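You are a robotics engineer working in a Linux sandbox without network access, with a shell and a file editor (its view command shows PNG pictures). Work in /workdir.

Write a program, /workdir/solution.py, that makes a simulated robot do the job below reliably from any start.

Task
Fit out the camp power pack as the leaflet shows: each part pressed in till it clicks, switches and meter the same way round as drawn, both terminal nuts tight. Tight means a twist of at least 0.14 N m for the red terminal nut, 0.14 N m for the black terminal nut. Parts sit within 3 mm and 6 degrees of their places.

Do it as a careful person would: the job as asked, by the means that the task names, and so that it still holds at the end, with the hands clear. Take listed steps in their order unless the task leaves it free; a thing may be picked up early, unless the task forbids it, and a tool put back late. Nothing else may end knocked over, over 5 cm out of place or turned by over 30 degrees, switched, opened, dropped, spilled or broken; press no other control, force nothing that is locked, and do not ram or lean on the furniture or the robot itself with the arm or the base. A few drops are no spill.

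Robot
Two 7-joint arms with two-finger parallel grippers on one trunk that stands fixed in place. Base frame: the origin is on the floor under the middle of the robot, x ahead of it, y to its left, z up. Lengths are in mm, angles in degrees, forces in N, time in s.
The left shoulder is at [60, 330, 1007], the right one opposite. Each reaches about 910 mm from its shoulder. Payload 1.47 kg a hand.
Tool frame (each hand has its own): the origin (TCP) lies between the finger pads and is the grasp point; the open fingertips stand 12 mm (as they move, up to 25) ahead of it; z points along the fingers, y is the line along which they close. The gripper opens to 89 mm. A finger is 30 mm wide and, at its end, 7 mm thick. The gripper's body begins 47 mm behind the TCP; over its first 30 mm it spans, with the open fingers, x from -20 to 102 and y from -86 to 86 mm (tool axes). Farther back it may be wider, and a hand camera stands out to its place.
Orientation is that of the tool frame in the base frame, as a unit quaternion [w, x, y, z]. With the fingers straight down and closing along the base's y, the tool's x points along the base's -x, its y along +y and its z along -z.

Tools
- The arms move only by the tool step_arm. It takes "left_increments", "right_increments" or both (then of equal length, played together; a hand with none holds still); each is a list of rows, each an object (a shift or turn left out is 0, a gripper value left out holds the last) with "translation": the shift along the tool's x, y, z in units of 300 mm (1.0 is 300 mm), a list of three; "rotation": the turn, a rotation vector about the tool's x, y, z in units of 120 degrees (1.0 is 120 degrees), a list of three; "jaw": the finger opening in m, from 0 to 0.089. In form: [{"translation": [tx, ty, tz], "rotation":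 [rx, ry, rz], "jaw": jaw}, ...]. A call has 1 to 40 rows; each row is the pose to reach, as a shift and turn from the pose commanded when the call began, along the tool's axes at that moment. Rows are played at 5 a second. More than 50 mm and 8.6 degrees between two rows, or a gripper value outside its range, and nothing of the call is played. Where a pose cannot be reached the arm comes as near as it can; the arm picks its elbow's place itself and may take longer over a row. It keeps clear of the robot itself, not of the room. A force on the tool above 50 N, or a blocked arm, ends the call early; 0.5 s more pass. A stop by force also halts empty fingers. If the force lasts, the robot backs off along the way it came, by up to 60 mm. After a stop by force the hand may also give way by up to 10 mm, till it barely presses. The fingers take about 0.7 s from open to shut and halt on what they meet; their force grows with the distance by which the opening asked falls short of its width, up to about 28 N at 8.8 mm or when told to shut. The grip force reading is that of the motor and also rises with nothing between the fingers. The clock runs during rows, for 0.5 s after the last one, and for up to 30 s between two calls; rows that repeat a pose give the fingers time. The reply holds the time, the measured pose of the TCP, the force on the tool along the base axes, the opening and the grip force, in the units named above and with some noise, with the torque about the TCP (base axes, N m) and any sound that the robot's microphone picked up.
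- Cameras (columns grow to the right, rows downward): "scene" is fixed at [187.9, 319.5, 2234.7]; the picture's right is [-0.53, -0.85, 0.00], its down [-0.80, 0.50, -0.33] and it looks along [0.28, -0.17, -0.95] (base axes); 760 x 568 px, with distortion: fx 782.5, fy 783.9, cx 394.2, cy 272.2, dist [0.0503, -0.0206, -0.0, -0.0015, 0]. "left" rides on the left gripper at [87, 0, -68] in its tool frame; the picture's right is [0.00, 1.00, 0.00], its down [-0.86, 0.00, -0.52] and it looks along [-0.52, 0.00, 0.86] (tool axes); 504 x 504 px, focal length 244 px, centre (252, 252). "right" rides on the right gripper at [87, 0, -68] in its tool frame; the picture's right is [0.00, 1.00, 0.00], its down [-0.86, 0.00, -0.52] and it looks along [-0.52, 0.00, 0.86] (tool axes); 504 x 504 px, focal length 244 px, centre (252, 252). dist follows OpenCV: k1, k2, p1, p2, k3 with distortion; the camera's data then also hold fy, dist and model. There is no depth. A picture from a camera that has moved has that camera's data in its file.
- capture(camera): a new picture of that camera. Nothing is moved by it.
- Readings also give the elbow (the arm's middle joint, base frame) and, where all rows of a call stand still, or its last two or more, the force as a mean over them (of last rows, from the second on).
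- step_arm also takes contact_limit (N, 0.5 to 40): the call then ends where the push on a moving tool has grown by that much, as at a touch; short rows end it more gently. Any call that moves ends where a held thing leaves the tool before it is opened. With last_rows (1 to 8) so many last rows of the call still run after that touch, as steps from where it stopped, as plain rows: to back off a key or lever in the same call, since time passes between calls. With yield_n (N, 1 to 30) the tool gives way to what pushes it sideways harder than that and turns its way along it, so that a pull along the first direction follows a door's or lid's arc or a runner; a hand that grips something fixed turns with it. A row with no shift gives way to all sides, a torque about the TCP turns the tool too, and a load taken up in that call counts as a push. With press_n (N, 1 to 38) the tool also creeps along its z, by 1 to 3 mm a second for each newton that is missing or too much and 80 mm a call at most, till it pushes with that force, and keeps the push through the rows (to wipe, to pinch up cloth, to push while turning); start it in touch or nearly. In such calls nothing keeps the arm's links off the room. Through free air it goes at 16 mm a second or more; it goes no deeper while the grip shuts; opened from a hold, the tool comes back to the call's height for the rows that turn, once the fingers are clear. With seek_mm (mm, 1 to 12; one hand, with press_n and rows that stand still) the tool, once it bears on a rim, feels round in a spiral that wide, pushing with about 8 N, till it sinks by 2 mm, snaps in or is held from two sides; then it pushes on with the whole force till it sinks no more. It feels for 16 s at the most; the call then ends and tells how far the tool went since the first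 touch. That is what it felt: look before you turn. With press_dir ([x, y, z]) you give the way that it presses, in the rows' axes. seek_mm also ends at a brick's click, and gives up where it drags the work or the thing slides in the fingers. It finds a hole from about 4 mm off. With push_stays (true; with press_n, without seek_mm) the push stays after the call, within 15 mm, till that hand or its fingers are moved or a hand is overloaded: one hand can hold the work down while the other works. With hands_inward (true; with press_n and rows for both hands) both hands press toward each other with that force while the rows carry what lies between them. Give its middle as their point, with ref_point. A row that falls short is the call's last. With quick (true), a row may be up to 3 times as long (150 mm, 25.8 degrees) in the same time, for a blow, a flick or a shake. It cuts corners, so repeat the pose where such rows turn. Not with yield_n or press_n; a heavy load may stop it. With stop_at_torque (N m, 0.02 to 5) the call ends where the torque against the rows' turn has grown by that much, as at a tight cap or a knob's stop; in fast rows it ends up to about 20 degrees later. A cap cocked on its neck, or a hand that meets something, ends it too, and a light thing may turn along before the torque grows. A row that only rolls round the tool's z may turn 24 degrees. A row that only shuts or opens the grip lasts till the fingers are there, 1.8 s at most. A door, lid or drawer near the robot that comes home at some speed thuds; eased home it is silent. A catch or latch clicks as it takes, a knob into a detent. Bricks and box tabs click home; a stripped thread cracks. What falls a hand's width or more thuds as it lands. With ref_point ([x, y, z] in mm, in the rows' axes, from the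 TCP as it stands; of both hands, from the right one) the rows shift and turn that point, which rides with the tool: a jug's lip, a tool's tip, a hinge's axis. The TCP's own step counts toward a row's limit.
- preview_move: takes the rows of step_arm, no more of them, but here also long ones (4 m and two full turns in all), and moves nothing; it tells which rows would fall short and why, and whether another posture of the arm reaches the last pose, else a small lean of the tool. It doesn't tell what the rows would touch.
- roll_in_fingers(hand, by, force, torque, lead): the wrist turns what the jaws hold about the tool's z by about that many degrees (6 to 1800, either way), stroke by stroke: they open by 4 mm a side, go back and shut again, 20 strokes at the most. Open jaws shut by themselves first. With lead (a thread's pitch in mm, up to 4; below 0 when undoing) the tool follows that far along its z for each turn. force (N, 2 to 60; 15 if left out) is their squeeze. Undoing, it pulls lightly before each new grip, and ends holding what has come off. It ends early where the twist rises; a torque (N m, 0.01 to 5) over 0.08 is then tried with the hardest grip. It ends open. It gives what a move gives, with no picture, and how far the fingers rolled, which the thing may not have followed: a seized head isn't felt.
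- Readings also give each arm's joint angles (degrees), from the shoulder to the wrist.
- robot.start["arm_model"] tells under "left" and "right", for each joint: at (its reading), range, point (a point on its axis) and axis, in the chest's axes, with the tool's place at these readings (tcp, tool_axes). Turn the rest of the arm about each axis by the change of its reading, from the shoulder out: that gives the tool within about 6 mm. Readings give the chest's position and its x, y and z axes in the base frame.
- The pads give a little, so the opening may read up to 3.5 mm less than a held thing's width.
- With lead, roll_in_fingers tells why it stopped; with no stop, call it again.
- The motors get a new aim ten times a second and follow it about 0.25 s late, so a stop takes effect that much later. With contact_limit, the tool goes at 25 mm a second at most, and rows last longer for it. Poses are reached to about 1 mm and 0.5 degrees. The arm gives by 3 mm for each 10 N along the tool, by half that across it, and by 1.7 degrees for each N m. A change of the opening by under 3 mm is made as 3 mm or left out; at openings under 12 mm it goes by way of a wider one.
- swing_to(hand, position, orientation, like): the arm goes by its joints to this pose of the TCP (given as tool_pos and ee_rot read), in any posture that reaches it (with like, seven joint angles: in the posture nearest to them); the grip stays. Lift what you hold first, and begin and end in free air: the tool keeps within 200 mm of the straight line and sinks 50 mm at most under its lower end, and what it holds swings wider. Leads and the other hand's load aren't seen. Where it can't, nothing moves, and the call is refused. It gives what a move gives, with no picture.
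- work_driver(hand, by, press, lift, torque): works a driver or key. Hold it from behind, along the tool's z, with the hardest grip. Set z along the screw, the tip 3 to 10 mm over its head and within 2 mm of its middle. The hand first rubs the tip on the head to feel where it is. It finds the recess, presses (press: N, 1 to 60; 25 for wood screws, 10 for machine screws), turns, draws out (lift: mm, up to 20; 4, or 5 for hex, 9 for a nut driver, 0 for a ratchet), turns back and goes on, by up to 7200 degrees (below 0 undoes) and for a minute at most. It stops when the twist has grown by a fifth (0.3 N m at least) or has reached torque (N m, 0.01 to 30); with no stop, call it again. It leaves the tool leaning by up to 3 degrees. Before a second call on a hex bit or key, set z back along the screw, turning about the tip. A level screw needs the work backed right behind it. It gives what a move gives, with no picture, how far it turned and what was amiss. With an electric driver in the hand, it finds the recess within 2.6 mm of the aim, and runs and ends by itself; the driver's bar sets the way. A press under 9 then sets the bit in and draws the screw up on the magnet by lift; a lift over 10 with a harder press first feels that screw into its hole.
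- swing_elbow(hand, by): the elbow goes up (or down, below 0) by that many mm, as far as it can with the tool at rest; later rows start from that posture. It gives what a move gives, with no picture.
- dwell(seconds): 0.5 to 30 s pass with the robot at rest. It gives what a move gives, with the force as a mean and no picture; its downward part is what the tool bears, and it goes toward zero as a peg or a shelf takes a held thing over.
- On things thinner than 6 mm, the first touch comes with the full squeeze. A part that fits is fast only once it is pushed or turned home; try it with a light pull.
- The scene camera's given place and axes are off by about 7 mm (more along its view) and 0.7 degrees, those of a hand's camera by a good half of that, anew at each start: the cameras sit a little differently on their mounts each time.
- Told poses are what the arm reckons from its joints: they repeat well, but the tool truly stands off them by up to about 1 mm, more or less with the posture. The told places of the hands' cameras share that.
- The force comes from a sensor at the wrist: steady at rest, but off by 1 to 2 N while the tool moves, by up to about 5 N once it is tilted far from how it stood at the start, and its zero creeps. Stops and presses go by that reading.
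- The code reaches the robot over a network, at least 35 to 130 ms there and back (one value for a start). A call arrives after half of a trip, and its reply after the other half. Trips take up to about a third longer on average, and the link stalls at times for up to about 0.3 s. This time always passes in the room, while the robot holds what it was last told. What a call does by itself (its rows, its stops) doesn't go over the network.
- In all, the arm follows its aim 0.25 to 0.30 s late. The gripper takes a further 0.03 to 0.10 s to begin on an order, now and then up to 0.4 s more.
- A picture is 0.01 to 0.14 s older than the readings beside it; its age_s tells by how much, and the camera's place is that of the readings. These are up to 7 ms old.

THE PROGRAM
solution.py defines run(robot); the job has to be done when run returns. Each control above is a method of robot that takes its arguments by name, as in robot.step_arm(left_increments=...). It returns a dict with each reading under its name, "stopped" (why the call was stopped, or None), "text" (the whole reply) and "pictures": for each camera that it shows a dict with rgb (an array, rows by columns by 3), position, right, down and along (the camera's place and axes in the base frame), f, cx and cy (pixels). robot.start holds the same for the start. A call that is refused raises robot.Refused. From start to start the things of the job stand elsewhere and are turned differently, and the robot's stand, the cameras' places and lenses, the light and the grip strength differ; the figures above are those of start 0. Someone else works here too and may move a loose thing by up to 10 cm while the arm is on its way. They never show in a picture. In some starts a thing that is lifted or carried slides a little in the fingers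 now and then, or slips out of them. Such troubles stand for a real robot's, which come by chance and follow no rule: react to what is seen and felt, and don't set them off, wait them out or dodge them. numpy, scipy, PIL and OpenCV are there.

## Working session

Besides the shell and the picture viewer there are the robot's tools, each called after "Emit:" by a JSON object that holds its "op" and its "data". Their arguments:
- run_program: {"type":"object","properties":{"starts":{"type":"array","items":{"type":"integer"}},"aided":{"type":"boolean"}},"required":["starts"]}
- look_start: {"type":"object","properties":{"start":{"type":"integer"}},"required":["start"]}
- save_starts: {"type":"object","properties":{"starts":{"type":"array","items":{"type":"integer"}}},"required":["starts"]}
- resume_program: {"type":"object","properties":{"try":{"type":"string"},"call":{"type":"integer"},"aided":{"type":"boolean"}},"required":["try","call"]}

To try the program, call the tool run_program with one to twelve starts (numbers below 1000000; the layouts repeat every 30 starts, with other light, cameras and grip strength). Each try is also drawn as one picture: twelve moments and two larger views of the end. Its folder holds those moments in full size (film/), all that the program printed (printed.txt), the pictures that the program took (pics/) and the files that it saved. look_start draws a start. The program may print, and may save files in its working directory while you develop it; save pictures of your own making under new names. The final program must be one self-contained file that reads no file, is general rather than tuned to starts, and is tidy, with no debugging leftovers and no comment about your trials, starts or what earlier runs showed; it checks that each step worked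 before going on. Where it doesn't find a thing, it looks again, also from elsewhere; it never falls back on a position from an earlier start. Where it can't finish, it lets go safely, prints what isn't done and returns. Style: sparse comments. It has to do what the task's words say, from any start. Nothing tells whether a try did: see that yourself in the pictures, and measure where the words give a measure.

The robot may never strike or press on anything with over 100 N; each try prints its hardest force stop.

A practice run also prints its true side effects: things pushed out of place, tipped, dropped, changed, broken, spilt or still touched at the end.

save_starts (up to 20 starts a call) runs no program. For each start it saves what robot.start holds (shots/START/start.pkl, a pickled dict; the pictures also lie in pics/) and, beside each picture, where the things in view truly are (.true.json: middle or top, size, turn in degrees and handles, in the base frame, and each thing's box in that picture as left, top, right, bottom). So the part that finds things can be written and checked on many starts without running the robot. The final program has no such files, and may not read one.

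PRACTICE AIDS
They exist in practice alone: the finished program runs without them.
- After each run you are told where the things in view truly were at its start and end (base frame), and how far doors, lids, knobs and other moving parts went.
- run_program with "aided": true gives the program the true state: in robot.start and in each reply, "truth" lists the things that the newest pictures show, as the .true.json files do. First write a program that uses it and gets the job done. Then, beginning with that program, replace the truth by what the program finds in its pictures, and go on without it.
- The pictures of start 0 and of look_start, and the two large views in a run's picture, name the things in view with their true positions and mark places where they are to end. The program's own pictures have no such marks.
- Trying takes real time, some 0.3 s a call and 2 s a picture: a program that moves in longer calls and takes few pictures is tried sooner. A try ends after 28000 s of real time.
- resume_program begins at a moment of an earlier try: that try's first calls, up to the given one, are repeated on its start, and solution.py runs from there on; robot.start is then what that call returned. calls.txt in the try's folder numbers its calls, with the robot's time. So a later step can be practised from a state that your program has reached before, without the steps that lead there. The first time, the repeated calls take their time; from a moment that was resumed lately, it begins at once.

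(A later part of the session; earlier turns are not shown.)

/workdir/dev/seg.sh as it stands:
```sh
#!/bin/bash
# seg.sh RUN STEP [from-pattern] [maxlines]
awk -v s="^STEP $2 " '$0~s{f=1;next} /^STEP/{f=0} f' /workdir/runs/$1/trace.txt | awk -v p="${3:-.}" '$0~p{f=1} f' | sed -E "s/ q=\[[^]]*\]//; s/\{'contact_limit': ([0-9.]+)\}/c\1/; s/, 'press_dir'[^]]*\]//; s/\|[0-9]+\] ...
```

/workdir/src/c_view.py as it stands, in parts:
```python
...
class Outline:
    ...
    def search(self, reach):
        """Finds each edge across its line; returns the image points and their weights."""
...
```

```bash
cd /workdir; f(){ sed -n "$2p" runs/027_start$1/trace.txt | sed -E "s/ q=\[[^]]*\]//; s/\{'contact_limit': ([0-9.]+)\}/c\1/; s/\|[0-9]+\]/]/; s/ +/ /g; s/,//g; s/\([0-9.]+s\)//; s/^ //" | cut -c1-${3:-170}; }; f 2 668,750 210; echo; f 21 655,712 210
```

```text
548 [1044] l p=[660.3 231.9 902.3] f=[0.4 -0.3 -0.6] o=40.7/0.0 
550 picture #51 left
INSPECT fit 0.73 proud -0.3 clicked True 
STEP 7 yellow switch call 550 t=1046
CLOSE_IN
PLAN 6.7 yellow switch left at [731. 623. 751.] lean 10 w26 o40 snug=True to None 
551 [1049] swing l p=[740.6 623.8 843.1] f=[0.5 -0.5 -0.6] o=40.7/0.1 
553 picture #52 left
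CONFIRM* yellow switch True fit 0.82 moved [-0. -0.7] 0.1
TAKE
554 [1053] l p=[744.7 625.6 814.4] f=[0.6 -0.6 -0.2] o=40.7/0.2 
555 [1056] l c5.0 p=[752.4 626.6 769.7] f=[0.6 -0.4 -0.6] o=40.7/0.1 
556 [1057] l p=[752.2 626.7 769.3] f=[0.4 -0.4 -0.5] o=25.9/28.1 
557 [1060] l p=[752.7 626.8 814.0] f=[0.3 -0.6 -0.8] o=25.9/28.0 
HAND_OVER
558 [1062] l p=[678.9 594.9 944.9] f=[0.7 -0.3 -0.5] o=25.9/28.1 
REFUSED swing_to it found no way there; nothing moved
559 [1065] swing l p=[782.6 167.1 941.0] f=[0.4 -0.3 -0.7] o=25.9/27.8 
560 [1068] swing l p=[594.3 -260.6 945.5] f=[0.0 -0.2 -0.4] o=25.9/28.0 
561 [1070] l p=[594.8 -262.4 844.9] f=[0.4 -0.6 -0.5] o=25.9/27.3 
562 [1071] r p=[250.2 -610.0 1060.1] f=[-0.1 0.2 -0.5] o=43.9/0.2 
563 [1073] r p=[250.2 -610.0 1060.1] f=[-0.3 0.1 -0.6] o=36.0/0.1 
564 [1077] swing r p=[621.0 -346.3 934.2] f=[0.0 0.8 -0.1] o=36.0/0.0 
566 picture #53 left
LOCATE 0.59 [-0.5 0. -0.4] [ 0. 0.1 -0. ]
568 picture #54 right
LOCATE 0.78 [ 1.4 0.5 -1.9] [-0.1 -0.1 -0.1]
569 [1081] r p=[611.8 -330.5 911.7] f=[-0.2 0.8 -0.1] o=36.0/0.1 
570 [1084] r c5.0 p=[598.7 -307.6 874.9] f=[0.0 0.7 0.0] o=36.0/0.0 
571 [1086] r p=[599.0 -308.7 874.8] f=[-0.2 0.8 -0.2] o=24.1/27.8 
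572 [1087] l p=[594.6 -262.2 845.0] f=[0.4 -0.5 -0.8] o=33.8/0.1 
573 [1089] l p=[573.1 -224.2 905.7] f=[0.3 -0.5 -0.6] o=33.8/0.0 
FIT
574 [1092] l p=[424.7 -64.3 1270.9] f=[0.1 -0.3 -0.5] o=33.8/0.1 
575 [1096] swing l p=[249.5 610.1 1269.7] f=[0.5 -0.1 -0.5] o=33.8/0.1 
576 [1098] l p=[250.1 608.8 1060.5] f=[0.3 0.0 -0.1] o=33.8/0.1 
577 [1100] r p=[598.7 -308.5 947.6] f=[-0.1 0.9 0.1] o=24.1/28.6 
REFUSED swing_to it found no way there; nothing moved
578 [1102] swing r p=[667.3 -121.2 917.8] f=[-0.4 0.4 -0.6] o=24.1/28.1 
579 [1104] swing r p=[629.0 162.8 947.1] f=[-0.2 0.7 -1.2] o=24.1/28.0 
580 [1105] r p=[656.4 185.7 886.6] f=[-0.5 1.2 -1.4] o=24.1/28.1 
582 picture #55 right
PACK 0.83 [-0.1 -0.9 -0.5] [-0. 0. -0.] 
LOCATE 0.51 [-1.2 -0.6 -0.1] [-0.1 0.2 -0.2]
583 [1109] r p=[657.5 185.7 878.9] f=[-0.6 0.8 -0.8] o=24.1/27.5 
584 [1111] r c4.0 p=[657.1 185.8 872.2] f=[-0.8 0.7 -1.1] o=24.1/27.9 TOUCH 
585 [1112] r p=[657.2 185.5 869.3] f=[-1.0 1.5 2.3] o=24.1/27.8 
586 [1114] r p=[657.1 185.5 868.8] f=[-0.5 0.5 5.8] o=24.1/27.4 
PRESSED False 7N h=11.1 
587 [1115] r p=[657.3 185.7 868.8] f=[-0.2 1.3 1.3] o=24.1/27.8 
588 [1133] r {'press_n': 9 'seek_mm': 5} p=[656.5 186.3 867.6] f=[-1.4 -7.7 8.7] o=24.1/28.2 the right tool went since the first touch: [-0.9 0.5 -1.2]
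589 [1134] r p=[656.4 186.3 867.7] f=[-0.7 -4.3 0.5] o=24.1/28.2 
590 [1136] r p=[656.6 186.2 868.4] f=[-1.0 -2.2 0.0] o=24.1/27.6 
SEEK False 
591 [1137] r c4.0 p=[657.0 186.1 868.4] f=[-0.3 -1.9 1.0] o=24.1/28.1 TOUCH 
592 [1138] r p=[657.0 186.1 868.4] f=[-3.6 -3.9 4.7] o=24.1/27.9 
593 [1140] r p=[656.8 186.0 868.2] f=[-1.8 -1.3 7.3] o=24.1/28.2 
PRESSED False 8N h=10.5 
594 [1141] r p=[657.0 186.0 868.2] f=[-1.4 0.8 0.0] o=24.1/28.1 
595 [1159] r {'press_n': 9 'seek_mm': 5} p=[656.7 186.5 867.6] f=[-2.5 -7.7 7.7] o=24.1/27.7 the right tool went since the first touch: [-0.5 0.4 -0.7]
596 [1161] r p=[656.9 186.5 867.6] f=[-4.2 -5.1 2.0] o=24.1/27.8 
597 [1162] r p=[656.9 186.4 867.7] f=[-2.6 -2.8 -0.4] o=24.1/27.6 
598 [1164] r p=[656.6 186.1 868.4] f=[-2.1 -1.8 -0.4] o=24.1/28.2 
SEEK False 
599 [1165] r c4.0 p=[656.6 186.0 868.5] f=[-1.4 -0.9 -0.4] o=24.1/27.9 TOUCH 
600 [1166] r p=[656.4 186.1 868.6] f=[-3.8 -4.4 5.5] o=24.1/27.7 
601 [1168] r p=[656.6 185.9 868.4] f=[-2.5 -2.1 6.6] o=24.1/28.1 
PRESSED False 7N h=10.7 
602 [1169] r p=[656.7 185.8 868.5] f=[0.3 0.8 1.4] o=24.1/28.0 
603 [1179] r {'press_n': 9 'seek_mm': 5} p=[656.2 185.8 862.4] f=[0.3 0.6 -0.2] o=24.1/27.9 stopped in row 5 (right hand): it sank and bears again or is held from two sides; the commanded pose is now the measur
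SEEK True 
TROUBLE in press_in: the switch does not go into its place
TROUBLE in fit: the switch does not go into its place
RECOVER
SET_ASIDE
LAY_DOWN
604 [1181] r p=[617.5 168.7 868.0] f=[0.3 0.6 -0.4] o=25.2/27.7 stopped in row 2 (right hand): the arm was blocked; the commanded pose is now the measured one 
TROUBLE in lay_down: the right arm stopped short (stopped in row 2 (right hand): the arm was blocked; the commanded pose is now the measured one)
TROUBLE in set_aside: the right arm stopped short (stopped in row 2 (right hand): the arm was blocked; the commanded pose is now the measured one)
SET_ASIDE
LAY_DOWN
605 [1183] r p=[605.7 157.9 928.5] f=[-0.3 0.5 -1.0] o=11.9/0.1 stopped in row 2 (right hand): the held thing left the tool; the commanded pose is now the measured one 
TROUBLE in lay_down: the yellow switch slipped out of the fingers

544 [1060] l c5.0 p=[445.2 459.0 767.6] f=[-0.2 0.4 -0.2] o=34.0/0.1 
545 [1062] l p=[445.0 458.8 767.3] f=[-0.5 0.5 0.1] o=26.1/28.1 
546 [1063] l p=[444.7 459.0 812.4] f=[0.0 -0.1 -0.3] o=26.1/27.6 
HAND_OVER
547 [1066] l p=[445.2 457.7 905.6] f=[-0.4 0.2 -0.2] o=26.1/28.4 
548 [1070] swing l p=[599.9 -183.6 906.1] f=[-0.2 0.4 -0.3] o=26.1/28.0 
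549 [1071] l p=[600.0 -184.5 846.5] f=[-0.3 0.4 -0.2] o=26.1/27.8 
550 [1072] r p=[250.0 -611.0 1059.9] f=[0.5 -0.3 -1.0] o=52.1/0.0 
551 [1074] r p=[250.0 -611.0 1059.9] f=[0.4 -0.3 -1.1] o=43.9/0.1 
552 [1076] swing r p=[600.1 -276.0 927.3] f=[1.1 -1.9 -1.7] o=43.9/0.1 
554 picture #61 left
LOCATE 0.62 [1.6 0.5 0.3] [0.1 0.2 0.1]
556 picture #62 right
LOCATE 0.51 [-0. -1.2 0.2] [0. 0.2 0. ]
557 [1081] r p=[600.7 -258.6 903.9] f=[1.2 -1.7 -1.6] o=43.9/0.1 
558 [1083] r c5.0 p=[600.4 -229.6 869.7] f=[1.2 -1.7 -2.0] o=43.9/0.1 
559 [1085] r p=[600.1 -229.8 869.7] f=[0.2 -1.9 -1.9] o=32.0/27.8 
560 [1087] l p=[600.4 -184.1 846.1] f=[-0.5 0.4 -0.3] o=34.0/0.1 
561 [1089] l p=[601.0 -136.1 903.9] f=[-0.4 0.3 -0.2] o=34.0/0.0 
FIT
562 [1091] l p=[542.1 -86.0 1210.7] f=[-0.2 0.2 0.0] o=34.0/0.1 
563 [1094] swing l p=[250.3 609.9 1209.7] f=[-0.4 0.1 -0.3] o=34.0/0.0 
564 [1097] l p=[250.5 609.6 1060.7] f=[0.0 0.2 0.2] o=34.0/0.1 
565 [1099] r p=[600.3 -229.6 942.4] f=[0.9 -1.8 -2.0] o=32.0/28.1 
566 [1103] swing r p=[461.1 195.0 942.9] f=[0.6 -0.5 -1.2] o=32.0/28.0 
567 [1104] r p=[461.2 193.2 883.4] f=[0.2 -0.7 -1.6] o=32.0/28.2 
569 picture #63 right
PACK 0.78 [-0.7 0. -0.1] [-0. 0. -0.] 
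LOCATE 0.15 [-0.1 0. 0. ] [-0. -0. -0.]
570 [1107] r p=[460.6 195.1 874.8] f=[0.8 -0.7 -0.2] o=32.0/28.0 
571 [1108] r c4.0 p=[460.4 195.0 874.7] f=[0.6 -0.5 -0.6] o=32.0/27.8 TOUCH 
572 [1110] r p=[460.6 195.1 874.7] f=[0.0 -1.7 5.3] o=32.0/27.9 
573 [1111] r p=[460.6 194.8 874.7] f=[0.6 -0.5 6.2] o=32.0/28.1 
PRESSED False 6N h=21.4 
574 [1112] r p=[460.6 195.1 874.7] f=[1.4 0.1 1.8] o=32.0/27.7 
575 [1123] r {'press_n': 9 'seek_mm': 5} p=[461.9 194.0 869.1] f=[0.4 0.0 -0.5] o=28.4/27.3 stopped in row 5 (right hand): it sank and bears again or is held from two sides; the commanded pose is now the measur
SEEK True 
576 [1125] r c4.0 p=[461.9 194.0 869.1] f=[0.4 -0.1 -0.6] o=28.4/26.5 TOUCH 
577 [1128] r p=[462.0 194.0 869.2] f=[0.4 -1.4 5.2] o=28.1/26.6 
578 [1129] r p=[461.9 193.8 869.1] f=[0.3 -0.7 7.1] o=28.1/27.0 
PRESSED False 7N h=15.8 
579 [1130] r p=[462.0 193.9 869.1] f=[2.3 0.9 0.8] o=28.1/26.9 
580 [1137] r {'press_n': 9 'seek_mm': 5} p=[461.2 193.5 864.8] f=[1.6 0.5 0.2] o=28.1/26.8 stopped in row 5 (right hand): it sank and bears again or is held from two sides; the commanded pose is now the measure
SEEK True 
581 [1138] r c4.0 p=[461.1 193.6 864.7] f=[1.1 0.3 -0.5] o=28.1/26.2 TOUCH 
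582 [1140] r p=[461.3 193.7 864.7] f=[0.8 -0.8 4.2] o=28.1/26.5 
583 [1141] r p=[461.2 193.5 864.7] f=[0.3 -0.5 7.4] o=28.1/26.0 
PRESSED False 8N h=11.4 
584 [1142] r p=[461.3 193.7 864.6] f=[-0.4 -1.3 1.7] o=28.1/26.3 
585 [1160] r {'press_n': 9 'seek_mm': 5} p=[463.0 192.1 864.7] f=[-4.7 -1.7 10.0] o=24.4/16.8 the right tool went since the first touch: [1.9 -1.6 0.0]
TROUBLE in seek: the red switch slipped out of the fingers
TROUBLE in press_in: the red switch slipped out of the fingers
TROUBLE in fit: the red switch slipped out of the fingers
RECOVER
586 [1161] r p=[462.7 192.2 864.7] f=[-1.5 1.0 1.2] o=24.4/16.4 
587 [1162] r p=[440.0 159.0 928.7] f=[0.3 -0.6 -1.5] o=20.5/0.1 stopped in row 3 (right hand): the held thing left the tool; the commanded pose is now the measured one 
588 [1165] r p=[354.5 49.1 1160.6] f=[0.6 -0.7 -1.1] o=20.5/0.0 
589 [1168] swing r p=[249.4 -610.3 1159.8] f=[0.6 -0.4 -0.6] o=20.5/0.1 
```

```bash
cd /workdir/dev; export OMP_NUM_THREADS=1 OPENBLAS_NUM_THREADS=1; cat t_held.py; python t_held.py 027_start21 61 62 63; cp /tmp/a.png /tmp/a1.png; python t_held.py 027_start2 53 54 55;  python - <<'E'
import cv2,numpy as np
a=cv2.imread('/tmp/a1.png');b=cv2.imread('/tmp/a.png');print(a.shape,b.shape); cv2.imwrite('/tmp/a.png',np.vstack([a,b]))
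E
```

```text
from off import *
run=sys.argv[1]; ims=[]
for a in sys.argv[2:]:
    k=int(a.rstrip('h')); m,vs=moment(run,k,2 if a.endswith('h') else 1); hand=[h for h in HANDS if m.held[h]][0]
    ims+=[held_crop(m,v,hand,'table' if a.endswith('h') else 'face',a) for v in vs]
sheet(ims,4,"/tmp/a.png")
(250, 1000, 3) (250, 1000, 3)
```

View /tmp/a.png

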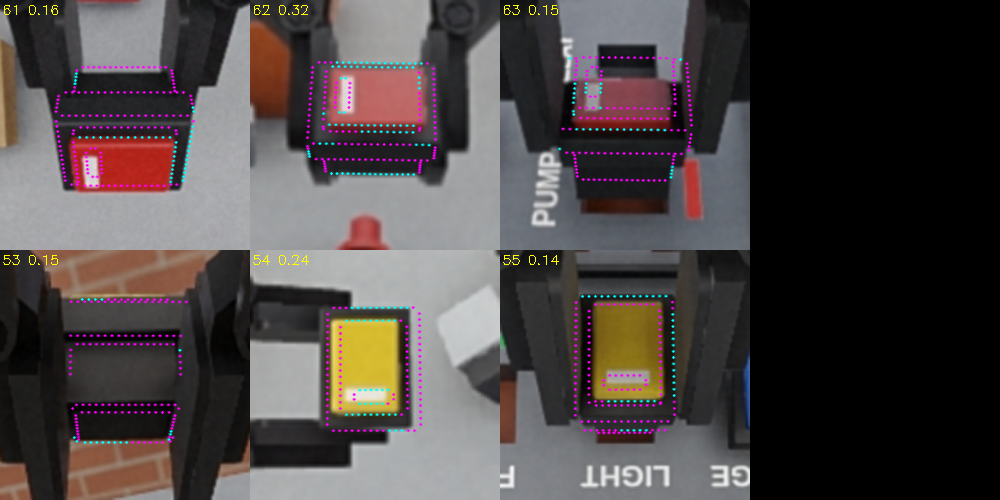

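```bash
cd /workdir; cat > dev/f.sh <<'E'
#!/bin/bash
sed -n "$2p" /workdir/runs/$1/trace.txt | sed -E "s/ q=\[[^]]*\]//; s/\{'contact_limit': ([0-9.]+)\}/c\1/; s/\|[0-9]+\]/]/; s/ +/ /g; s/,//g; s/\([0-9.]+s\)//; s/^ //; s/stopped in row . \((left|right) hand\): //; s/; the commanded pose is now the measured one//; s/\{'press_n[^}]*\}/SEEK/; s/the (left|right) tool went since the first touch:/went/; s/\(the readings are from after the stop\)//" | cut -c1-${3:-170}
E
chmod +x dev/f.sh; dev/f.sh 027_start7 1005,1044; echo ...; dev/f.sh 027_start7 1100,1140; echo; dev/f.sh 027_start28 1170,1206
```

```text
829 [1532] r c5.0 p=[516.2 -316.4 872.1] f=[0.2 0.0 -0.6] o=20.7/0.0 
830 [1533] r p=[516.3 -316.4 872.0] f=[0.1 0.0 -0.6] o=9.2/28.2 
831 [1534] l p=[523.2 -267.9 854.8] f=[0.7 -0.2 0.9] o=36.6/0.1 
832 [1536] l p=[522.8 -214.4 907.0] f=[0.6 0.0 0.1] o=36.6/0.1 
FIT
833 [1540] l p=[355.1 -17.5 1339.7] f=[0.7 -0.1 0.8] o=36.6/0.0 
834 [1544] swing l p=[212.0 552.4 1339.6] f=[0.5 -0.9 -0.5] o=36.6/0.0 
835 [1547] l p=[247.8 609.2 1060.9] f=[0.6 -0.8 -0.3] o=36.6/0.1 
836 [1548] r p=[516.1 -316.9 951.2] f=[0.0 -0.3 -1.3] o=8.9/28.0 
837 [1551] swing r p=[495.1 118.0 951.6] f=[0.2 -0.5 -0.4] o=8.9/28.3 
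838 [1552] r p=[495.3 117.5 891.6] f=[0.4 -0.5 -0.6] o=8.9/28.0 
840 picture #86 right
PACK 0.59 [ 0.6 -0.1 0.1] [ 0. -0. 0.] 
LOCATE 0.22 [ 0.1 0.1 -0. ] [ 0. -0. 0.1]
841 [1555] r p=[495.2 117.4 882.0] f=[0.1 -0.4 -0.6] o=8.9/27.7 
842 [1556] r c4.0 p=[495.1 117.6 875.9] f=[0.1 -0.2 -0.1] o=9.2/27.5 TOUCH 
843 [1558] r p=[495.0 117.5 875.6] f=[-1.2 -0.8 4.6] o=9.2/28.5 
844 [1560] r p=[494.9 117.5 875.4] f=[-0.7 -1.5 6.1] o=9.2/28.3 
PRESSED False 7N h=15.9 
845 [1562] r p=[495.1 117.6 875.4] f=[-0.1 -0.8 1.9] o=9.2/28.2 
846 [1574] r SEEK p=[496.7 115.0 869.3] f=[0.1 0.1 0.2] o=9.2/27.9 it sank and bears again or is held from two sides went [1.3 -2.6 -6.3]
SEEK True 
847 [1576] r c4.0 p=[496.8 115.1 869.3] f=[0.5 0.3 -0.6] o=9.2/28.1 TOUCH 
848 [1577] r p=[496.9 115.1 869.3] f=[-0.2 0.2 5.1] o=9.2/27.4 
849 [1578] r p=[496.7 115.0 869.3] f=[0.8 0.3 7.0] o=9.2/28.0 
PRESSED False 8N h=9.7 
850 [1580] r p=[496.8 115.2 869.3] f=[0.2 0.3 -0.1] o=9.2/27.5 
851 [1597] r SEEK p=[497.7 117.8 868.2] f=[2.7 5.5 4.5] o=9.2/28.1 went [1.1 2.3 -0.8]
852 [1599] r p=[497.8 117.8 868.2] f=[1.0 3.0 1.3] o=9.2/27.9 
853 [1600] r p=[497.9 118.2 868.2] f=[0.7 0.5 -0.4] o=9.2/27.7 
SEEK False 
854 [1602] r c4.0 p=[497.9 118.2 868.2] f=[0.9 0.4 -0.6] o=9.2/28.1 TOUCH 
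855 [1603] r p=[497.9 118.1 868.3] f=[0.0 -0.1 4.8] o=9.2/27.8 
856 [1605] r p=[497.9 118.1 868.2] f=[0.3 0.7 6.8] o=9.2/27.7 
PRESSED False 7N h=8.7 
857 [1606] r p=[498.0 118.2 868.2] f=[-0.1 -0.4 1.8] o=9.2/27.8 
858 [1613] r SEEK p=[496.0 117.6 868.3] f=[1.1 0.1 -0.5] o=9.2/28.0 it sank and bears again or is held from two sides went [-1.8 -0.6 0.0]
SEEK False 
TROUBLE in press_in: the fuse does not go into its place
TROUBLE in fit: the fuse does not go into its place
...
905 [1696] r p=[492.4 118.0 869.1] f=[0.0 0.1 7.1] o=8.9/28.6 
PRESSED False 7N h=12.1 
906 [1698] r p=[492.5 118.1 869.2] f=[0.4 0.2 0.6] o=8.9/28.1 
907 [1705] r SEEK p=[492.1 118.2 863.8] f=[0.5 -1.0 0.6] o=8.9/27.6 it sank and bears again or is held from two sides went [-0.5 0.1 -5.2]
SEEK True 
908 [1706] r c4.0 p=[492.2 118.2 863.5] f=[1.1 -0.2 -0.9] o=8.9/28.2 TOUCH 
909 [1708] r p=[492.1 118.0 863.5] f=[-0.5 -1.3 5.3] o=8.9/28.0 
910 [1709] r p=[492.1 118.1 863.4] f=[-0.1 -0.5 7.3] o=8.9/27.9 
PRESSED False 8N h=6.4 
911 [1711] r p=[492.1 118.3 863.0] f=[0.9 -0.2 10.1] o=8.9/27.8 
912 [1712] r p=[492.1 118.2 862.6] f=[-0.2 -1.1 14.3] o=8.9/28.0 
913 [1714] r p=[492.2 118.4 862.4] f=[0.0 0.0 17.0] o=8.9/28.2 
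914 [1715] r p=[492.0 118.3 862.1] f=[0.2 -0.7 20.9] o=8.9/27.3 
915 [1716] r p=[491.9 118.2 861.5] f=[0.4 -0.1 23.2] o=8.9/27.4 
916 [1718] r p=[491.8 118.4 861.1] f=[1.1 -0.6 26.4] o=8.9/27.3 
917 [1719] r p=[492.2 118.6 860.8] f=[-0.5 -1.1 27.9] o=8.9/27.8 
PRESSED False 28N h=3.8 
918 [1721] r p=[492.2 118.7 860.7] f=[1.1 -0.6 3.2] o=8.9/27.7 
919 [1722] r p=[492.2 118.7 860.8] f=[1.6 1.6 1.3] o=8.9/27.5 
920 [1740] r SEEK p=[491.7 117.6 861.6] f=[0.5 3.8 5.3] o=8.9/27.5 went [-0.5 -1.0 0.8]
921 [1742] r p=[491.7 117.6 861.6] f=[-1.2 0.4 1.3] o=8.9/28.1 
SEEK False 
SEATED False err [-0.1 0.7 4.3] [-0.9 -1. 0. ] F=2 
922 [1743] r p=[492.3 117.4 862.4] f=[0.2 -0.5 -0.2] o=18.1/0.1 
923 [1744] r p=[492.4 117.6 912.6] f=[0.2 -0.1 0.4] o=18.1/0.0 
925 picture #93 right
INSPECT fit 0.44 proud 5.0 clicked False 
PUSH_HOME
926 [1748] r p=[492.5 117.5 912.3] f=[0.3 -0.2 -0.1] o=0.0/22.0 
927 [1750] r p=[491.3 117.5 880.4] f=[0.4 -0.3 0.1] o=0.0/22.4 
928 [1752] r c4.0 p=[491.2 117.7 870.3] f=[0.0 -0.4 0.3] o=0.0/22.0 TOUCH 
929 [1753] r p=[491.3 117.4 870.1] f=[0.7 -0.3 10.0] o=0.0/21.8 
930 [1755] r p=[491.2 117.3 870.0] f=[-0.7 -1.3 18.6] o=0.0/21.5 
931 [1756] r p=[491.2 117.0 869.6] f=[0.1 -1.1 24.5] o=0.0/22.4 
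932 [1758] r p=[491.2 116.7 865.7] f=[0.4 -0.5 -0.3] o=0.0/22.9 the force on the tool passed its limit at 50 N  heard: snap
PRESSED True -0N 
933 [1759] r p=[490.9 116.6 905.4] f=[0.4 -0.3 -0.6] o=0.0/22.7 
934 [1760] r p=[491.1 117.0 905.4] f=[0.2 -0.3 -0.2] o=44.8/0.0 
936 picture #94 right
INSPECT fit 0.33 proud 2.6 clicked True 
STEP 15 orange fuse call 936 t=1762

962 [1706] l p=[600.1 -188.4 854.5] f=[0.0 -0.9 -0.1] o=36.8/0.0 
963 [1708] l p=[599.5 -135.9 906.3] f=[0.1 -1.2 -0.1] o=36.8/0.1 
FIT
964 [1711] l p=[542.8 -85.8 1210.6] f=[0.4 -1.0 0.1] o=36.8/0.0 
965 [1713] swing l p=[249.2 609.7 1210.6] f=[0.5 -0.8 -0.1] o=36.8/0.1 
966 [1716] l p=[251.7 609.5 1059.3] f=[0.2 -0.8 0.0] o=36.8/0.0 
967 [1717] r p=[599.7 -236.8 949.1] f=[-0.3 0.2 -0.2] o=8.8/27.1 
968 [1719] swing r p=[493.6 137.8 950.4] f=[0.1 0.7 0.5] o=8.8/27.7 
969 [1720] r p=[493.1 137.6 890.3] f=[-0.3 1.1 0.9] o=8.8/27.9 
971 picture #101 right
PACK 0.67 [ 0.4 -0.3 -0.4] [-0. -0. -0.1] 
LOCATE 0.21 [-0. -0.2 0. ] [ 0. -0. -0.1]
972 [1723] r p=[493.2 136.8 880.4] f=[-0.2 0.8 0.6] o=8.8/27.6 
973 [1725] r c4.0 p=[494.0 136.8 873.6] f=[0.1 0.8 0.0] o=8.8/27.6 TOUCH 
974 [1726] r p=[493.8 136.7 873.8] f=[-1.1 -0.9 6.2] o=8.8/27.8 
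975 [1728] r p=[493.8 136.8 873.5] f=[0.3 0.8 7.1] o=8.8/27.8 
PRESSED False 6N h=15.3 
976 [1729] r p=[493.8 136.9 873.4] f=[-0.3 0.3 3.0] o=8.8/28.3 
977 [1734] r SEEK p=[493.3 138.0 868.2] f=[0.4 1.1 1.3] o=8.8/27.7 it sank and bears again or is held from two sides went [-0.1 1.1 -5.2]
SEEK True 
978 [1735] r c4.0 p=[493.3 138.0 867.7] f=[0.6 1.3 0.3] o=8.8/28.1 TOUCH 
979 [1737] r p=[493.2 137.8 867.7] f=[-0.7 0.8 5.4] o=8.8/28.0 
980 [1738] r p=[493.5 138.2 867.5] f=[-0.1 0.4 8.6] o=8.8/27.7 
PRESSED False 8N h=9.3 
981 [1740] r p=[493.5 138.2 867.5] f=[-0.5 0.1 3.0] o=8.8/27.5 
982 [1757] r SEEK p=[493.5 137.0 866.4] f=[-0.8 3.7 7.1] o=9.2/27.6 went [-0.2 -1.2 -1.4]
983 [1758] r p=[493.4 137.4 866.4] f=[-2.5 1.6 1.9] o=8.8/28.1 
SEEK False 
984 [1760] r c4.0 p=[493.5 137.4 866.4] f=[-0.3 1.7 0.9] o=8.8/28.2 TOUCH 
985 [1761] r p=[493.4 137.2 866.4] f=[-0.6 2.1 5.7] o=8.8/27.8 
986 [1762] r p=[493.4 137.2 866.4] f=[-1.4 -0.1 8.7] o=8.8/27.6 
PRESSED False 8N h=8.2 
987 [1764] r p=[493.4 137.2 866.4] f=[-0.8 1.2 3.0] o=8.8/27.5 
988 [1771] r SEEK p=[491.8 136.1 866.1] f=[0.0 1.7 1.2] o=8.8/28.1 it sank and bears again or is held from two sides went [-1.5 -1.2 -0.2]
SEEK False 
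TROUBLE in press_in: the fuse does not go into its place
TROUBLE in fit: the fuse does not go into its place
```

```bash
cd /workdir/dev; cat > fits.py <<'E'
import re,sys,glob
def fits(run):
    out=[]; cur=None; step=None; ho=False
    for l in open(f'/workdir/runs/{run}/trace.txt'):
        if l.startswith('STEP'): step=' '.join(l.split()[1:4]); ho=False
        if l.startswith('HAND_OVER'): ho=True
        if l.startswith('FIT'): cur=dict(run=run,step=step,ho=ho,pics=[],loc=[],ev=[]); out.append(cur); ho=False; continue
        if l.startswith(('STEP','RECOVER')): cur=None
        if cur is None: continue
        if 'picture #' in l and not cur['ev']: cur['pics'].append(int(re.search(r'#(\d+)',l)[1]))
        if l.startswith('LOCATE'): cur['loc'].append(float(l.split()[1]))
        if l.startswith('PRESSED'):
            m=re.search(r'PRESSED (\w+) (\S+)N(?: h=(\S+))?',l); cur['ev'].append(('C' if m[1]=='True' else '')+(f'{float(m[3]):.0f}' if m[3] else 'tip'))
        if l.startswith('SEEK'): cur['ev'].append('s+' if 'True' in l else 's-')
        if l.startswith('TROUBLE in fit'): cur['ev'].append('FAIL')
        if l.startswith('INSPECT'): cur['ev'].append('[%s %s]'%(l.split()[2],l.split()[4]))
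    return out
if __name__=='__main__':
    F=[f for r in sys.argv[1:] for f in fits(r)]
    for key in ('nut','lighter','USB','volt','switch','relay','fuse','cover','key'):
        print('==',key)
        for f in F:
            if key in f['step']: print(f['run'].split('start')[1]+':'+f['step'].split()[0]+('h' if f['ho'] else ''),'#%s'%f['pics'][-1] if f['pics'] else '',*f['loc'],'|',*f['ev'],end=' ;; ')
        print()
E
python fits.py 027_start{2,7,12,13,15,21,28}
```

```text
== nut
2:0 #21 0.5 | 7 [0.59 0.2] ;; 2:1 #24 0.45 | 7 [0.44 -1.2] ;; 7:0 #21 0.31 | 8 [0.65 -0.2] ;; 7:1 #26 0.31 | 8 [0.61 -1.7] ;; 12:0 #21 0.59 | 7 [0.60 -0.3] ;; 12:1 #24 0.38 | 7 [0.51 -1.8] ;; 13:0 #23 0.26 | 7 [0.72 0.8] ;; 13:1 #26 0.28 | 8 [0.62 0.4] ;; 15:0 #21 0.49 | 7 [0.73 0.6] ;; 15:1 #24 0.54 | 7 [0.52 -1.1] ;; 21:0 #21 0.43 | 8 [0.61 -0.6] ;; 21:1 #24 0.44 | 8 [0.59 -0.7] ;; 28:0 #21 0.61 | 6 [0.64 -0.2] ;; 28:1 #24 0.54 | 7 [0.67 -0.3] ;; 
== lighter
2:2 #27 0.7 | 1 C-0 [0.88 -0.0] ;; 2:3 #36 0.75 | 0 C-2 [0.81 1.0] ;; 7:2 #29 0.57 | 1 C-1 [0.71 -0.8] ;; 7:3 #32 0.52 | 0 C-1 [0.57 -0.2] ;; 12:2 #27 0.53 | -0 -2 [0.77 1.7] Ctip [0.75 0.3] ;; 12:3 #31 0.5 | -1 C-4 [0.83 0.4] ;; 13:2 #29 0.74 | 1 C-1 [0.86 0.3] ;; 13:3 #35 0.71 | 0 0 [0.84 1.6] Ctip [0.82 -0.1] ;; 15:2 #27 0.64 | 0 -1 [0.76 1.6] Ctip [0.78 0.7] ;; 15:3 #31 0.66 | 0 C-2 [0.74 0.7] ;; 21:2 #27 0.67 | 1 -2 [0.81 2.0] Ctip [0.81 0.5] ;; 21:3 #31 0.69 | 0 C-1 [0.81 0.3] ;; 28:2 #27 0.76 | 1 C-0 [0.87 -0.3] ;; 28:3 #30 0.7 | 0 -2 [0.78 1.0] Ctip [0.76 0.0] ;; 
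== USB
2:4 #39 0.72 | 1 C-1 [0.77 2.4] ;; 7:4 #35 0.53 | 2 C-0 [0.71 0.0] ;; 12:4 #34 0.61 | 0 C-1 [0.65 -0.5] ;; 13:4 #42 0.69 | 1 C-0 [0.77 0.8] ;; 15:4 #39 0.7 | 0 C-1 [0.76 0.8] ;; 21:4 #34 0.49 | -0 C-1 [0.63 1.0] ;; 28:4 #34 0.65 | -0 C-2 [0.75 -0.2] ;; 
== volt
2:5 #42 0.64 | 0 C-1 [0.80 0.1] ;; 7:5 #38 0.66 | 1 C0 [0.81 0.6] ;; 12:5 #37 0.65 | 0 C-0 [0.83 -0.0] ;; 13:5 #45 0.63 | 1 1 [0.74 2.1] Ctip [0.75 0.6] ;; 15:5 #42 0.43 | -1 C-2 [0.69 0.6] ;; 21:5 #37 0.54 | 0 C-1 [0.84 0.7] ;; 28:5 #37 0.63 | 0 C-1 [0.84 -0.1] ;; 
== switch
2:6h #50 0.59 | 6 C-1 [0.73 -0.3] ;; 2:7h #55 0.51 | 11 s- 10 s- 11 s+ FAIL ;; 2:8h #98 0.47 | 12 s+ 6 C-0 [0.64 0.1] ;; 2:9h #107 0.41 | 8 C1 [0.78 -0.3] ;; 7:6h #43 0.24 | 8 C1 [0.75 -0.6] ;; 7:7h #48 0.34 | 17 s+ 6 C1 [0.65 0.8] ;; 7:8h #53 0.41 | 12 s+ 6 4 s- [0.63 4.2] Ctip [0.65 0.4] ;; 7:9h #59 0.44 | 6 C-0 [0.67 0.7] ;; 12:6h #45 0.49 | 14 s+ 8 C-2 [0.77 0.7] ;; 12:7h #53 0.31 | 11 s+ 5 C1 [0.83 -1.4] ;; 12:8h #58 0.6 | 6 C-0 [0.78 -1.2] ;; 12:9h #63 0.31 | 9 s+ 3 C-1 [0.72 1.5] ;; 13:6h #62 0.56 | 10 s+ 3 C-2 [0.74 -0.3] ;; 13:7h #70 0.65 | 10 s+ 4 C-2 [0.81 -0.2] ;; 13:8h #75 0.58 | 11 s+ 5 C0 [0.78 1.6] ;; 13:9h #83 0.54 | 11 s+ 6 3 s- [0.80 4.4] Ctip [0.84 -0.1] ;; 15:6h #50 0.62 | 11 s+ 5 C-1 [0.78 0.5] ;; 15:7h #58 0.58 | 6 C-1 [0.78 -0.1] ;; 15:8h #63 0.61 | 11 s+ 5 2 [0.82 3.9] Ctip [0.81 0.0] ;; 15:9h #72 0.46 | 7 C-1 [0.78 0.3] ;; 21:6h #45 0.51 | 14 s+ 4 C-2 [0.73 0.4] ;; 21:7h #50 0.41 | 12 s+ 6 C0 [0.83 -0.9] ;; 21:8h #58 0.39 | 13 s+ 8 C2 [0.81 -1.3] ;; 21:9h #63 0.15 | 21 s+ 16 s+ 11 FAIL ;; 28:6h #42 0.61 | 9 s+ 5 C-1 [0.84 -0.0] ;; 28:7h #47 0.41 | 13 s+ 8 C1 [0.73 -0.3] ;; 28:8h #52 0.51 | 11 s+ 4 2 [0.74 3.7] Ctip [0.77 -0.2] ;; 28:9h #58 0.49 | 12 s+ 6 4 s- [0.65 4.0] Ctip [0.62 -0.4] ;; 
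== relay
2:10h #112 0.43 | 9 C1 [0.79 -1.6] ;; 2:11h #117 0.47 | 10 C2 [0.81 -1.7] ;; 7:10h #64 0.4 | 8 4 s- [0.61 3.9] Ctip [0.63 0.2] ;; 7:11h #70 0.33 | 9 s+ 5 C1 [0.72 -1.1] ;; 12:10h #68 0.38 | 8 C-1 [0.79 -0.9] ;; 12:11h #76 0.46 | 8 s+ 5 4 s- [0.82 4.2] Ctip [0.81 -1.1] ;; 13:10h #89 0.45 | 8 C-1 [0.77 -0.8] ;; 13:11h #110 0.41 | 8 C-0 [0.95 -1.4] ;; 15:10h #77 0.37 | 8 C-1 [0.90 -1.2] ;; 15:11h #84 0.56 | 6 C-3 [0.82 -0.7] ;; 21:10h #95 0.34 | 9 C2 [0.85 -1.7] ;; 21:11h #106 0.58 | 9 4 s- [0.80 3.2] Ctip [0.87 -1.0] ;; 28:10h #64 0.54 | 8 C-1 [0.80 -1.5] ;; 28:11h #69 0.43 | 7 2 [0.74 2.5] Ctip [0.84 -1.4] ;; 
== fuse
2:12h #122 0.82 | 13 s+ 7 C1 [0.82 0.7] ;; 2:13h #127 0.83 | 12 s+ 7 C0 [0.87 1.0] ;; 2:14h #132 0.46 | 8 C1 [0.46 4.2] ;; 2:15h #137 0.69 | 13 s+ 8 5 s- [0.83 5.5] Ctip [0.91 1.2] ;; 2:16h #146 0.44 | 13 s+ 7 5 s- [0.63 5.2] Ctip [0.40 3.5] ;; 2:17h #152 0.51 | 13 s+ 7 5 s- [0.56 5.7] Ctip [0.38 2.8] ;; 7:12h #75 0.26 | 13 s+ 7 C0 [0.79 0.2] ;; 7:13h #80 0.63 | 7 5 s- [0.63 6.2] Ctip [0.65 -0.4] ;; 7:14h #86 0.22 | 16 s+ 10 s- 9 s- FAIL ;; 7:14h #92 0.38 | 12 s+ 6 4 s- [0.44 5.0] Ctip [0.33 2.6] ;; 7:15h #101 0.38 | 8 s+ 5 C0 [0.70 5.4] ;; 7:16h #106 0.6 | 12 s+ 6 4 s+ [0.47 1.3] ;; 7:17h #111 0.23 | 7 C0 [0.43 0.0] ;; 12:12h #82 0.75 | 12 s+ 6 4 s- [0.83 5.6] Ctip [0.83 0.5] ;; 12:13h #88 0.68 | 9 s+ 3 1 [0.86 1.6] Ctip [0.85 0.7] ;; 12:14h #97 0.04 | 10 s+ 6 C1 [0.37 -0.6] ;; 12:15h #105 0.62 | 10 s+ 5 C-1 [0.80 -0.1] ;; 12:16h #113 0.54 | 11 s+ 4 2 [0.60 3.2] Ctip [0.64 -0.4] ;; 12:17h #119 0.58 | 5 C-1 [0.34 -0.0] ;; 13:12h #115 0.47 | 12 s+ 6 4 s- [0.71 8.1] Ctip [0.72 1.9] ;; 13:13h #124 0.53 | 10 s+ 4 C-1 [0.80 3.2] ;; 13:14h #129 0.6 | 11 s+ 6 C-1 [0.16 6.4] ;; 13:15h #134 0.57 | 12 s+ 5 C1 [0.66 0.1] ;; 13:16h #139 0.57 | 12 s+ 7 4 s- [0.44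 5.0] Ctip [0.37 3.7] ;; 13:17h #148 0.49 | 11 s+ 4 C-1 [0.50 3.5] ;; 15:12h #89 0.58 | 12 s+ 6 4 s- [0.77 5.7] Ctip [0.77 6.5] ;; 15:13h #98 0.44 | 12 s+ 5 C-0 [0.70 7.0] ;; 15:14h #144 0.46 | 10 s+ 4 C-1 [0.14 4.6] ;; 15:15h #152 0.37 | 12 s+ 6 C-0 [0.68 1.4] ;; 15:16h #160 0.46 | 11 s+ 5 3 [0.57 -0.5] Ctip [0.60 4.6] ;; 15:17h #169 0.58 | 12 s+ 5 C0 [0.51 2.6] ;; 21:12h #115 0.38 | 5 C-0 [0.84 5.6] ;; 21:13h #123 0.76 | 12 s+ 5 C-0 [0.81 0.4] ;; 21:14h #128 0.61 | 13 s+ 6 C2 [0.31 1.6] ;; 21:15h #135 0.72 | 14 s+ 8 5 s- [0.80 4.9] Ctip [0.83 -0.4] ;; 21:16h #141 0.54 | 12 s+ 6 4 s- [0.48 1.4] ;; 21:17h #149 0.49 | 12 s+ 7 C0 [0.69 4.9] ;; 28:12h #75 0.34 | 12 s+ 6 4 s- [0.71 5.6] Ctip [0.68 6.9] ;; 28:13h #84 0.73 | 11 s+ 5 3 [0.83 4.2] Ctip [0.85 5.4] ;; 28:14h #93 0.06 | 6 C0 [0.33 2.7] ;; 28:15h #101 0.21 | 15 s+ 9 s- 8 s- FAIL ;; 28:15h #107 0.81 | 11 s+ 5 C-0 [0.85 0.3] ;; 28:16h #112 0.3 | 12 s+ 6 4 s- [0.49 4.4] Ctip [0.50 0.4] ;; 28:17h #118 0.54 | 11 s+ 5 C-1 [0.47 4.4] ;; 
== cover
2:18 #158 0.5 | 1 C0 [0.76 -0.9] ;; 7:18 #114 0.46 | 3 1 [0.58 0.7] tip [0.59 1.2] ;; 12:18 #122 0.41 | 3 C1 [0.71 0.9] ;; 13:18 #151 0.46 | 5 4 s+ C-1 [0.66 1.5] ;; 15:18 #172 0.5 | 2 1 [0.66 2.5] Ctip [0.73 1.8] ;; 21:18 #152 0.56 | 4 C3 [0.73 -0.2] ;; 28:18 #124 0.51 | 0 C-1 [0.70 1.2] ;; 
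== key
2:19h #163 0.4 | 2 C1 [0.70 0.2] ;; 7:19h #127 0.24 | 2 C1 [0.69 0.6] ;; 12:19h #127 0.25 | 2 C1 [0.65 -1.1] ;; 13:19h #156 0.45 | 0 C-1 [0.71 0.3] ;; 15:19h #178 0.35 | 0 C-1 [0.70 -0.2] ;; 21:19h #157 0.39 | 1 C0 [0.66 -1.2] ;; 28:19h #129 0.39 | 1 0 [0.69 1.0] Ctip [0.70 0.0] ;; 
```

```bash
cd /workdir; dev/seg.sh 027_start7 16 "^PRESSED False 8N h=6|^PRESSED False 7N h=6" 20 200; echo; dev/seg.sh 027_start21 16 "PRESSED False 2[0-9]N" 9 200; echo;  dev/seg.sh 027_start7 18 "^LOCATE" 45 150; echo; dev/seg.sh 027_start15 18 "^PRESSED" 32 150
```

```text
PRESSED False 8N h=6.5 
1046 [1959] r p=[495.5 56.0 865.3] f=[-0.8 -1.2 11.3] o=8.9/27.6 
1047 [1960] r p=[495.6 55.8 865.1] f=[0.6 -0.5 13.2] o=8.9/28.1 
1048 [1962] r p=[495.7 55.9 864.3] f=[1.5 1.4 14.7] o=8.9/28.2 
1049 [1963] r p=[495.7 55.9 863.8] f=[-0.5 -0.5 21.0] o=8.9/27.9 
1050 [1965] r p=[495.6 55.9 863.7] f=[0.9 -0.2 23.6] o=8.9/27.6 
1051 [1966] r p=[495.6 55.8 863.4] f=[0.8 -0.3 26.1] o=8.9/27.6 
1052 [1968] r p=[496.0 56.0 863.3] f=[0.2 -0.5 27.5] o=8.9/28.5 
PRESSED False 28N h=4.5 
1053 [1969] r p=[496.2 56.0 863.2] f=[0.4 0.6 2.7] o=8.9/27.7 
1054 [1987] r {'press_n': 9 'seek_mm': 5} p=[496.0 55.8 860.5] f=[-5.4 -1.7 11.9] o=8.9/28.2 the right tool went since the first touch: [0.3 -0.2 -2.4]
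1055 [1988] r p=[495.9 55.8 860.5] f=[-2.9 -1.1 1.9] o=8.9/28.0 heard: snap
1056 [1990] r p=[495.8 55.8 860.5] f=[-1.5 -1.7 -1.7] o=8.9/27.9 
SEEK True 
SEATED True err [0.7 0.6 1.5] [-0.4 0.7 -0.9] F=-1 
1057 [1991] r p=[496.7 56.5 862.1] f=[0.1 0.1 -0.1] o=18.1/0.0 
1058 [1993] r p=[496.7 56.0 912.0] f=[-0.2 -0.3 -0.4] o=18.1/0.1 
1060 picture #107 right
INSPECT fit 0.47 proud 1.3 clicked True 

PRESSED False 28N h=3.6 
1133 [2168] r p=[397.6 205.2 862.3] f=[2.2 1.5 1.6] o=9.2/27.6 
1134 [2174] r {'press_n': 9 'seek_mm': 5} p=[397.6 206.3 861.6] f=[1.7 0.6 -1.0] o=9.2/27.8 stopped in row 5 (right hand): it sank and bears again or is held from two sides; the commanded pose is now 
SEEK False 
SEATED True err [-0.2 -0.3 1.2] [ 0.5 -0.4 -0.3] F=-0 
1135 [2176] r p=[397.6 206.3 861.5] f=[0.9 -0.6 -0.9] o=18.2/0.1 
1136 [2177] r p=[397.4 206.4 911.8] f=[1.1 -0.4 -0.6] o=18.2/0.1 
1138 picture #142 right
INSPECT fit 0.48 proud 1.4 clicked True 

LOCATE 0.46 [0.1 0.1 0.2] [ 0. -0.1 0. ]
1120 [2093] l p=[493.3 103.4 881.0] f=[0.4 -0.2 -0.7] o=42.9/27.8 
1121 [2096] l c4.0 p=[493.1 103.5 863.7] f=[0.2 -0.1 0.1] o=42.9/28.2 TOUCH 
1122 [2097] l p=[493.4 103.5 863.8] f=[-0.8 0.9 4.9] o=42.9/28.2 
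1123 [2098] l p=[493.1 103.5 862.2] f=[0.2 -0.5 4.1] o=42.9/27.8 
PRESSED False 5N h=3.3 
1124 [2100] l p=[493.0 103.5 861.8] f=[0.3 -0.7 9.4] o=42.9/27.6 
1125 [2101] l p=[492.8 103.4 861.2] f=[0.9 0.4 12.7] o=42.9/27.7 
1126 [2103] l p=[492.6 103.5 861.1] f=[3.2 -1.4 16.4] o=42.9/28.0 
1127 [2104] l p=[492.7 103.5 860.8] f=[-1.4 1.0 23.1] o=42.9/27.9 
1128 [2106] l p=[492.8 103.5 860.5] f=[1.3 -0.6 22.4] o=42.9/27.8 
1129 [2107] l p=[492.7 103.5 860.4] f=[1.1 -0.3 25.3] o=42.9/27.5 
1130 [2108] l p=[492.7 103.5 860.2] f=[-0.1 0.3 26.8] o=42.9/27.9 
PRESSED False 28N h=1.3 
SEATED False err [-0. -0.3 0.7] [ 0.1 -0.2 -0.1] F=28 
1131 [2110] l p=[492.9 103.5 860.4] f=[-0.4 0.1 4.8] o=42.9/27.7 
1132 [2111] l p=[492.9 103.7 861.0] f=[0.7 -0.3 0.2] o=42.9/27.9 
1133 [2113] l p=[492.9 103.7 861.0] f=[0.3 -0.1 -0.4] o=51.1/0.1 
1134 [2114] l p=[493.2 104.3 911.0] f=[0.3 -0.2 -0.7] o=51.1/0.1 
1136 picture #115 left
INSPECT fit 0.58 proud 0.7 clicked False 
PUSH_HOME
1137 [2118] l p=[493.2 104.2 910.7] f=[0.4 -0.3 -0.5] o=0.0/22.7 
1138 [2119] l p=[492.8 102.9 888.6] f=[0.4 -0.4 -0.4] o=0.0/23.0 
1139 [2120] l c4.0 p=[492.5 103.2 876.7] f=[0.2 -0.2 0.2] o=0.0/21.7 TOUCH 
1140 [2122] l p=[492.6 102.6 875.9] f=[1.2 -0.8 8.7] o=0.0/22.0 
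1141 [2123] l p=[492.6 102.6 875.7] f=[-0.3 0.0 18.7] o=0.0/22.1 
1142 [2125] l p=[492.6 102.5 875.6] f=[0.3 -0.5 24.0] o=0.0/22.3 
1143 [2126] l p=[492.5 102.4 875.5] f=[0.8 -0.8 29.5] o=0.0/22.3 
1144 [2128] l p=[492.5 102.4 875.5] f=[0.1 -0.7 34.2] o=0.0/21.9 
1145 [2129] l p=[492.5 102.3 875.4] f=[-0.5 -0.2 38.6] o=0.0/22.1 
1146 [2131] l p=[492.5 102.4 875.4] f=[0.4 0.8 41.4] o=0.0/21.9 
1147 [2132] l p=[492.4 102.4 875.4] f=[0.7 -1.0 42.2] o=0.0/21.7 
1148 [2134] l p=[492.4 102.4 875.4] f=[-0.2 -0.7 44.0] o=0.0/21.9 
PRESSED False 44N 
1149 [2135] l p=[492.6 102.7 876.2] f=[0.6 -0.1 6.2] o=0.0/21.6 
1150 [2136] l p=[492.8 102.8 876.4] f=[0.4 -0.1 1.9] o=0.0/21.8 
1151 [2138] l p=[492.1 102.6 916.3] f=[0.2 -0.2 -0.6] o=0.0/23.0 
1152 [2139] l p=[492.2 102.5 916.0] f=[0.2 -0.2 -0.7] o=44.8/0.2 
1154 picture #116 left
INSPECT fit 0.59 proud 1.2 clicked False 

PRESSED False 5N h=2.4 
1734 [2957] l p=[643.5 108.8 864.9] f=[-0.6 0.0 11.0] o=43.3/27.8 
1735 [2958] l p=[643.3 108.8 864.8] f=[-1.0 -0.4 14.6] o=43.3/28.4 
1736 [2960] l p=[643.1 108.9 864.5] f=[-0.4 0.1 17.7] o=43.3/27.9 
1737 [2961] l p=[643.4 109.0 864.4] f=[-1.2 -0.3 23.1] o=43.3/27.8 
1738 [2963] l p=[643.3 109.0 864.2] f=[-0.3 0.4 23.2] o=43.3/28.2 
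1739 [2964] l p=[643.4 109.0 864.0] f=[-0.8 -0.1 28.1] o=43.3/27.5 
1740 [2966] l p=[643.3 109.0 863.9] f=[1.3 -1.2 27.4] o=43.3/27.9 
PRESSED False 27N h=1.3 
SEATED False err [-0.5 -0.2 1.1] [-0. -0.6 0.5] F=27 
1741 [2967] l p=[643.3 109.0 864.3] f=[-1.2 0.0 5.5] o=43.3/28.0 
1742 [2968] l p=[643.3 110.3 864.4] f=[-1.8 2.4 1.5] o=43.3/27.5 
1743 [2970] l p=[643.2 108.6 864.5] f=[-0.7 -0.3 0.8] o=51.1/0.0 
1744 [2971] l p=[643.6 108.9 914.4] f=[-0.8 -0.4 0.4] o=51.1/0.1 
1746 picture #173 left
INSPECT fit 0.66 proud 2.5 clicked False 
PUSH_HOME
1747 [2975] l p=[643.6 108.7 914.4] f=[-0.8 -0.4 0.5] o=0.0/20.8 
1748 [2976] l p=[643.4 95.6 892.3] f=[-0.7 -0.5 0.8] o=0.0/20.1 
1749 [2978] l c4.0 p=[644.0 95.5 877.5] f=[-0.8 -0.2 1.7] o=0.0/22.5 TOUCH 
1750 [2980] l p=[643.6 95.6 877.1] f=[-0.7 0.0 9.9] o=0.0/21.5 
1751 [2981] l p=[643.4 95.9 876.9] f=[-0.4 -0.4 19.1] o=0.0/22.4 
1752 [2983] l p=[643.8 95.7 875.6] f=[0.2 -0.2 24.1] o=0.0/22.6 heard: snap
PRESSED True 23N 
1753 [2984] l p=[643.8 95.8 876.1] f=[-0.6 -0.7 4.8] o=0.0/22.0 
1754 [2985] l p=[643.6 96.1 876.4] f=[-1.1 -0.2 3.0] o=0.0/22.0 
1755 [2987] l p=[643.3 95.9 915.8] f=[-0.5 -0.3 0.6] o=0.0/20.9 
1756 [2988] l p=[643.4 95.9 915.6] f=[-0.6 -0.4 0.7] o=44.9/0.1 
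1758 picture #174 left
INSPECT fit 0.73 proud 1.8 clicked True 
```

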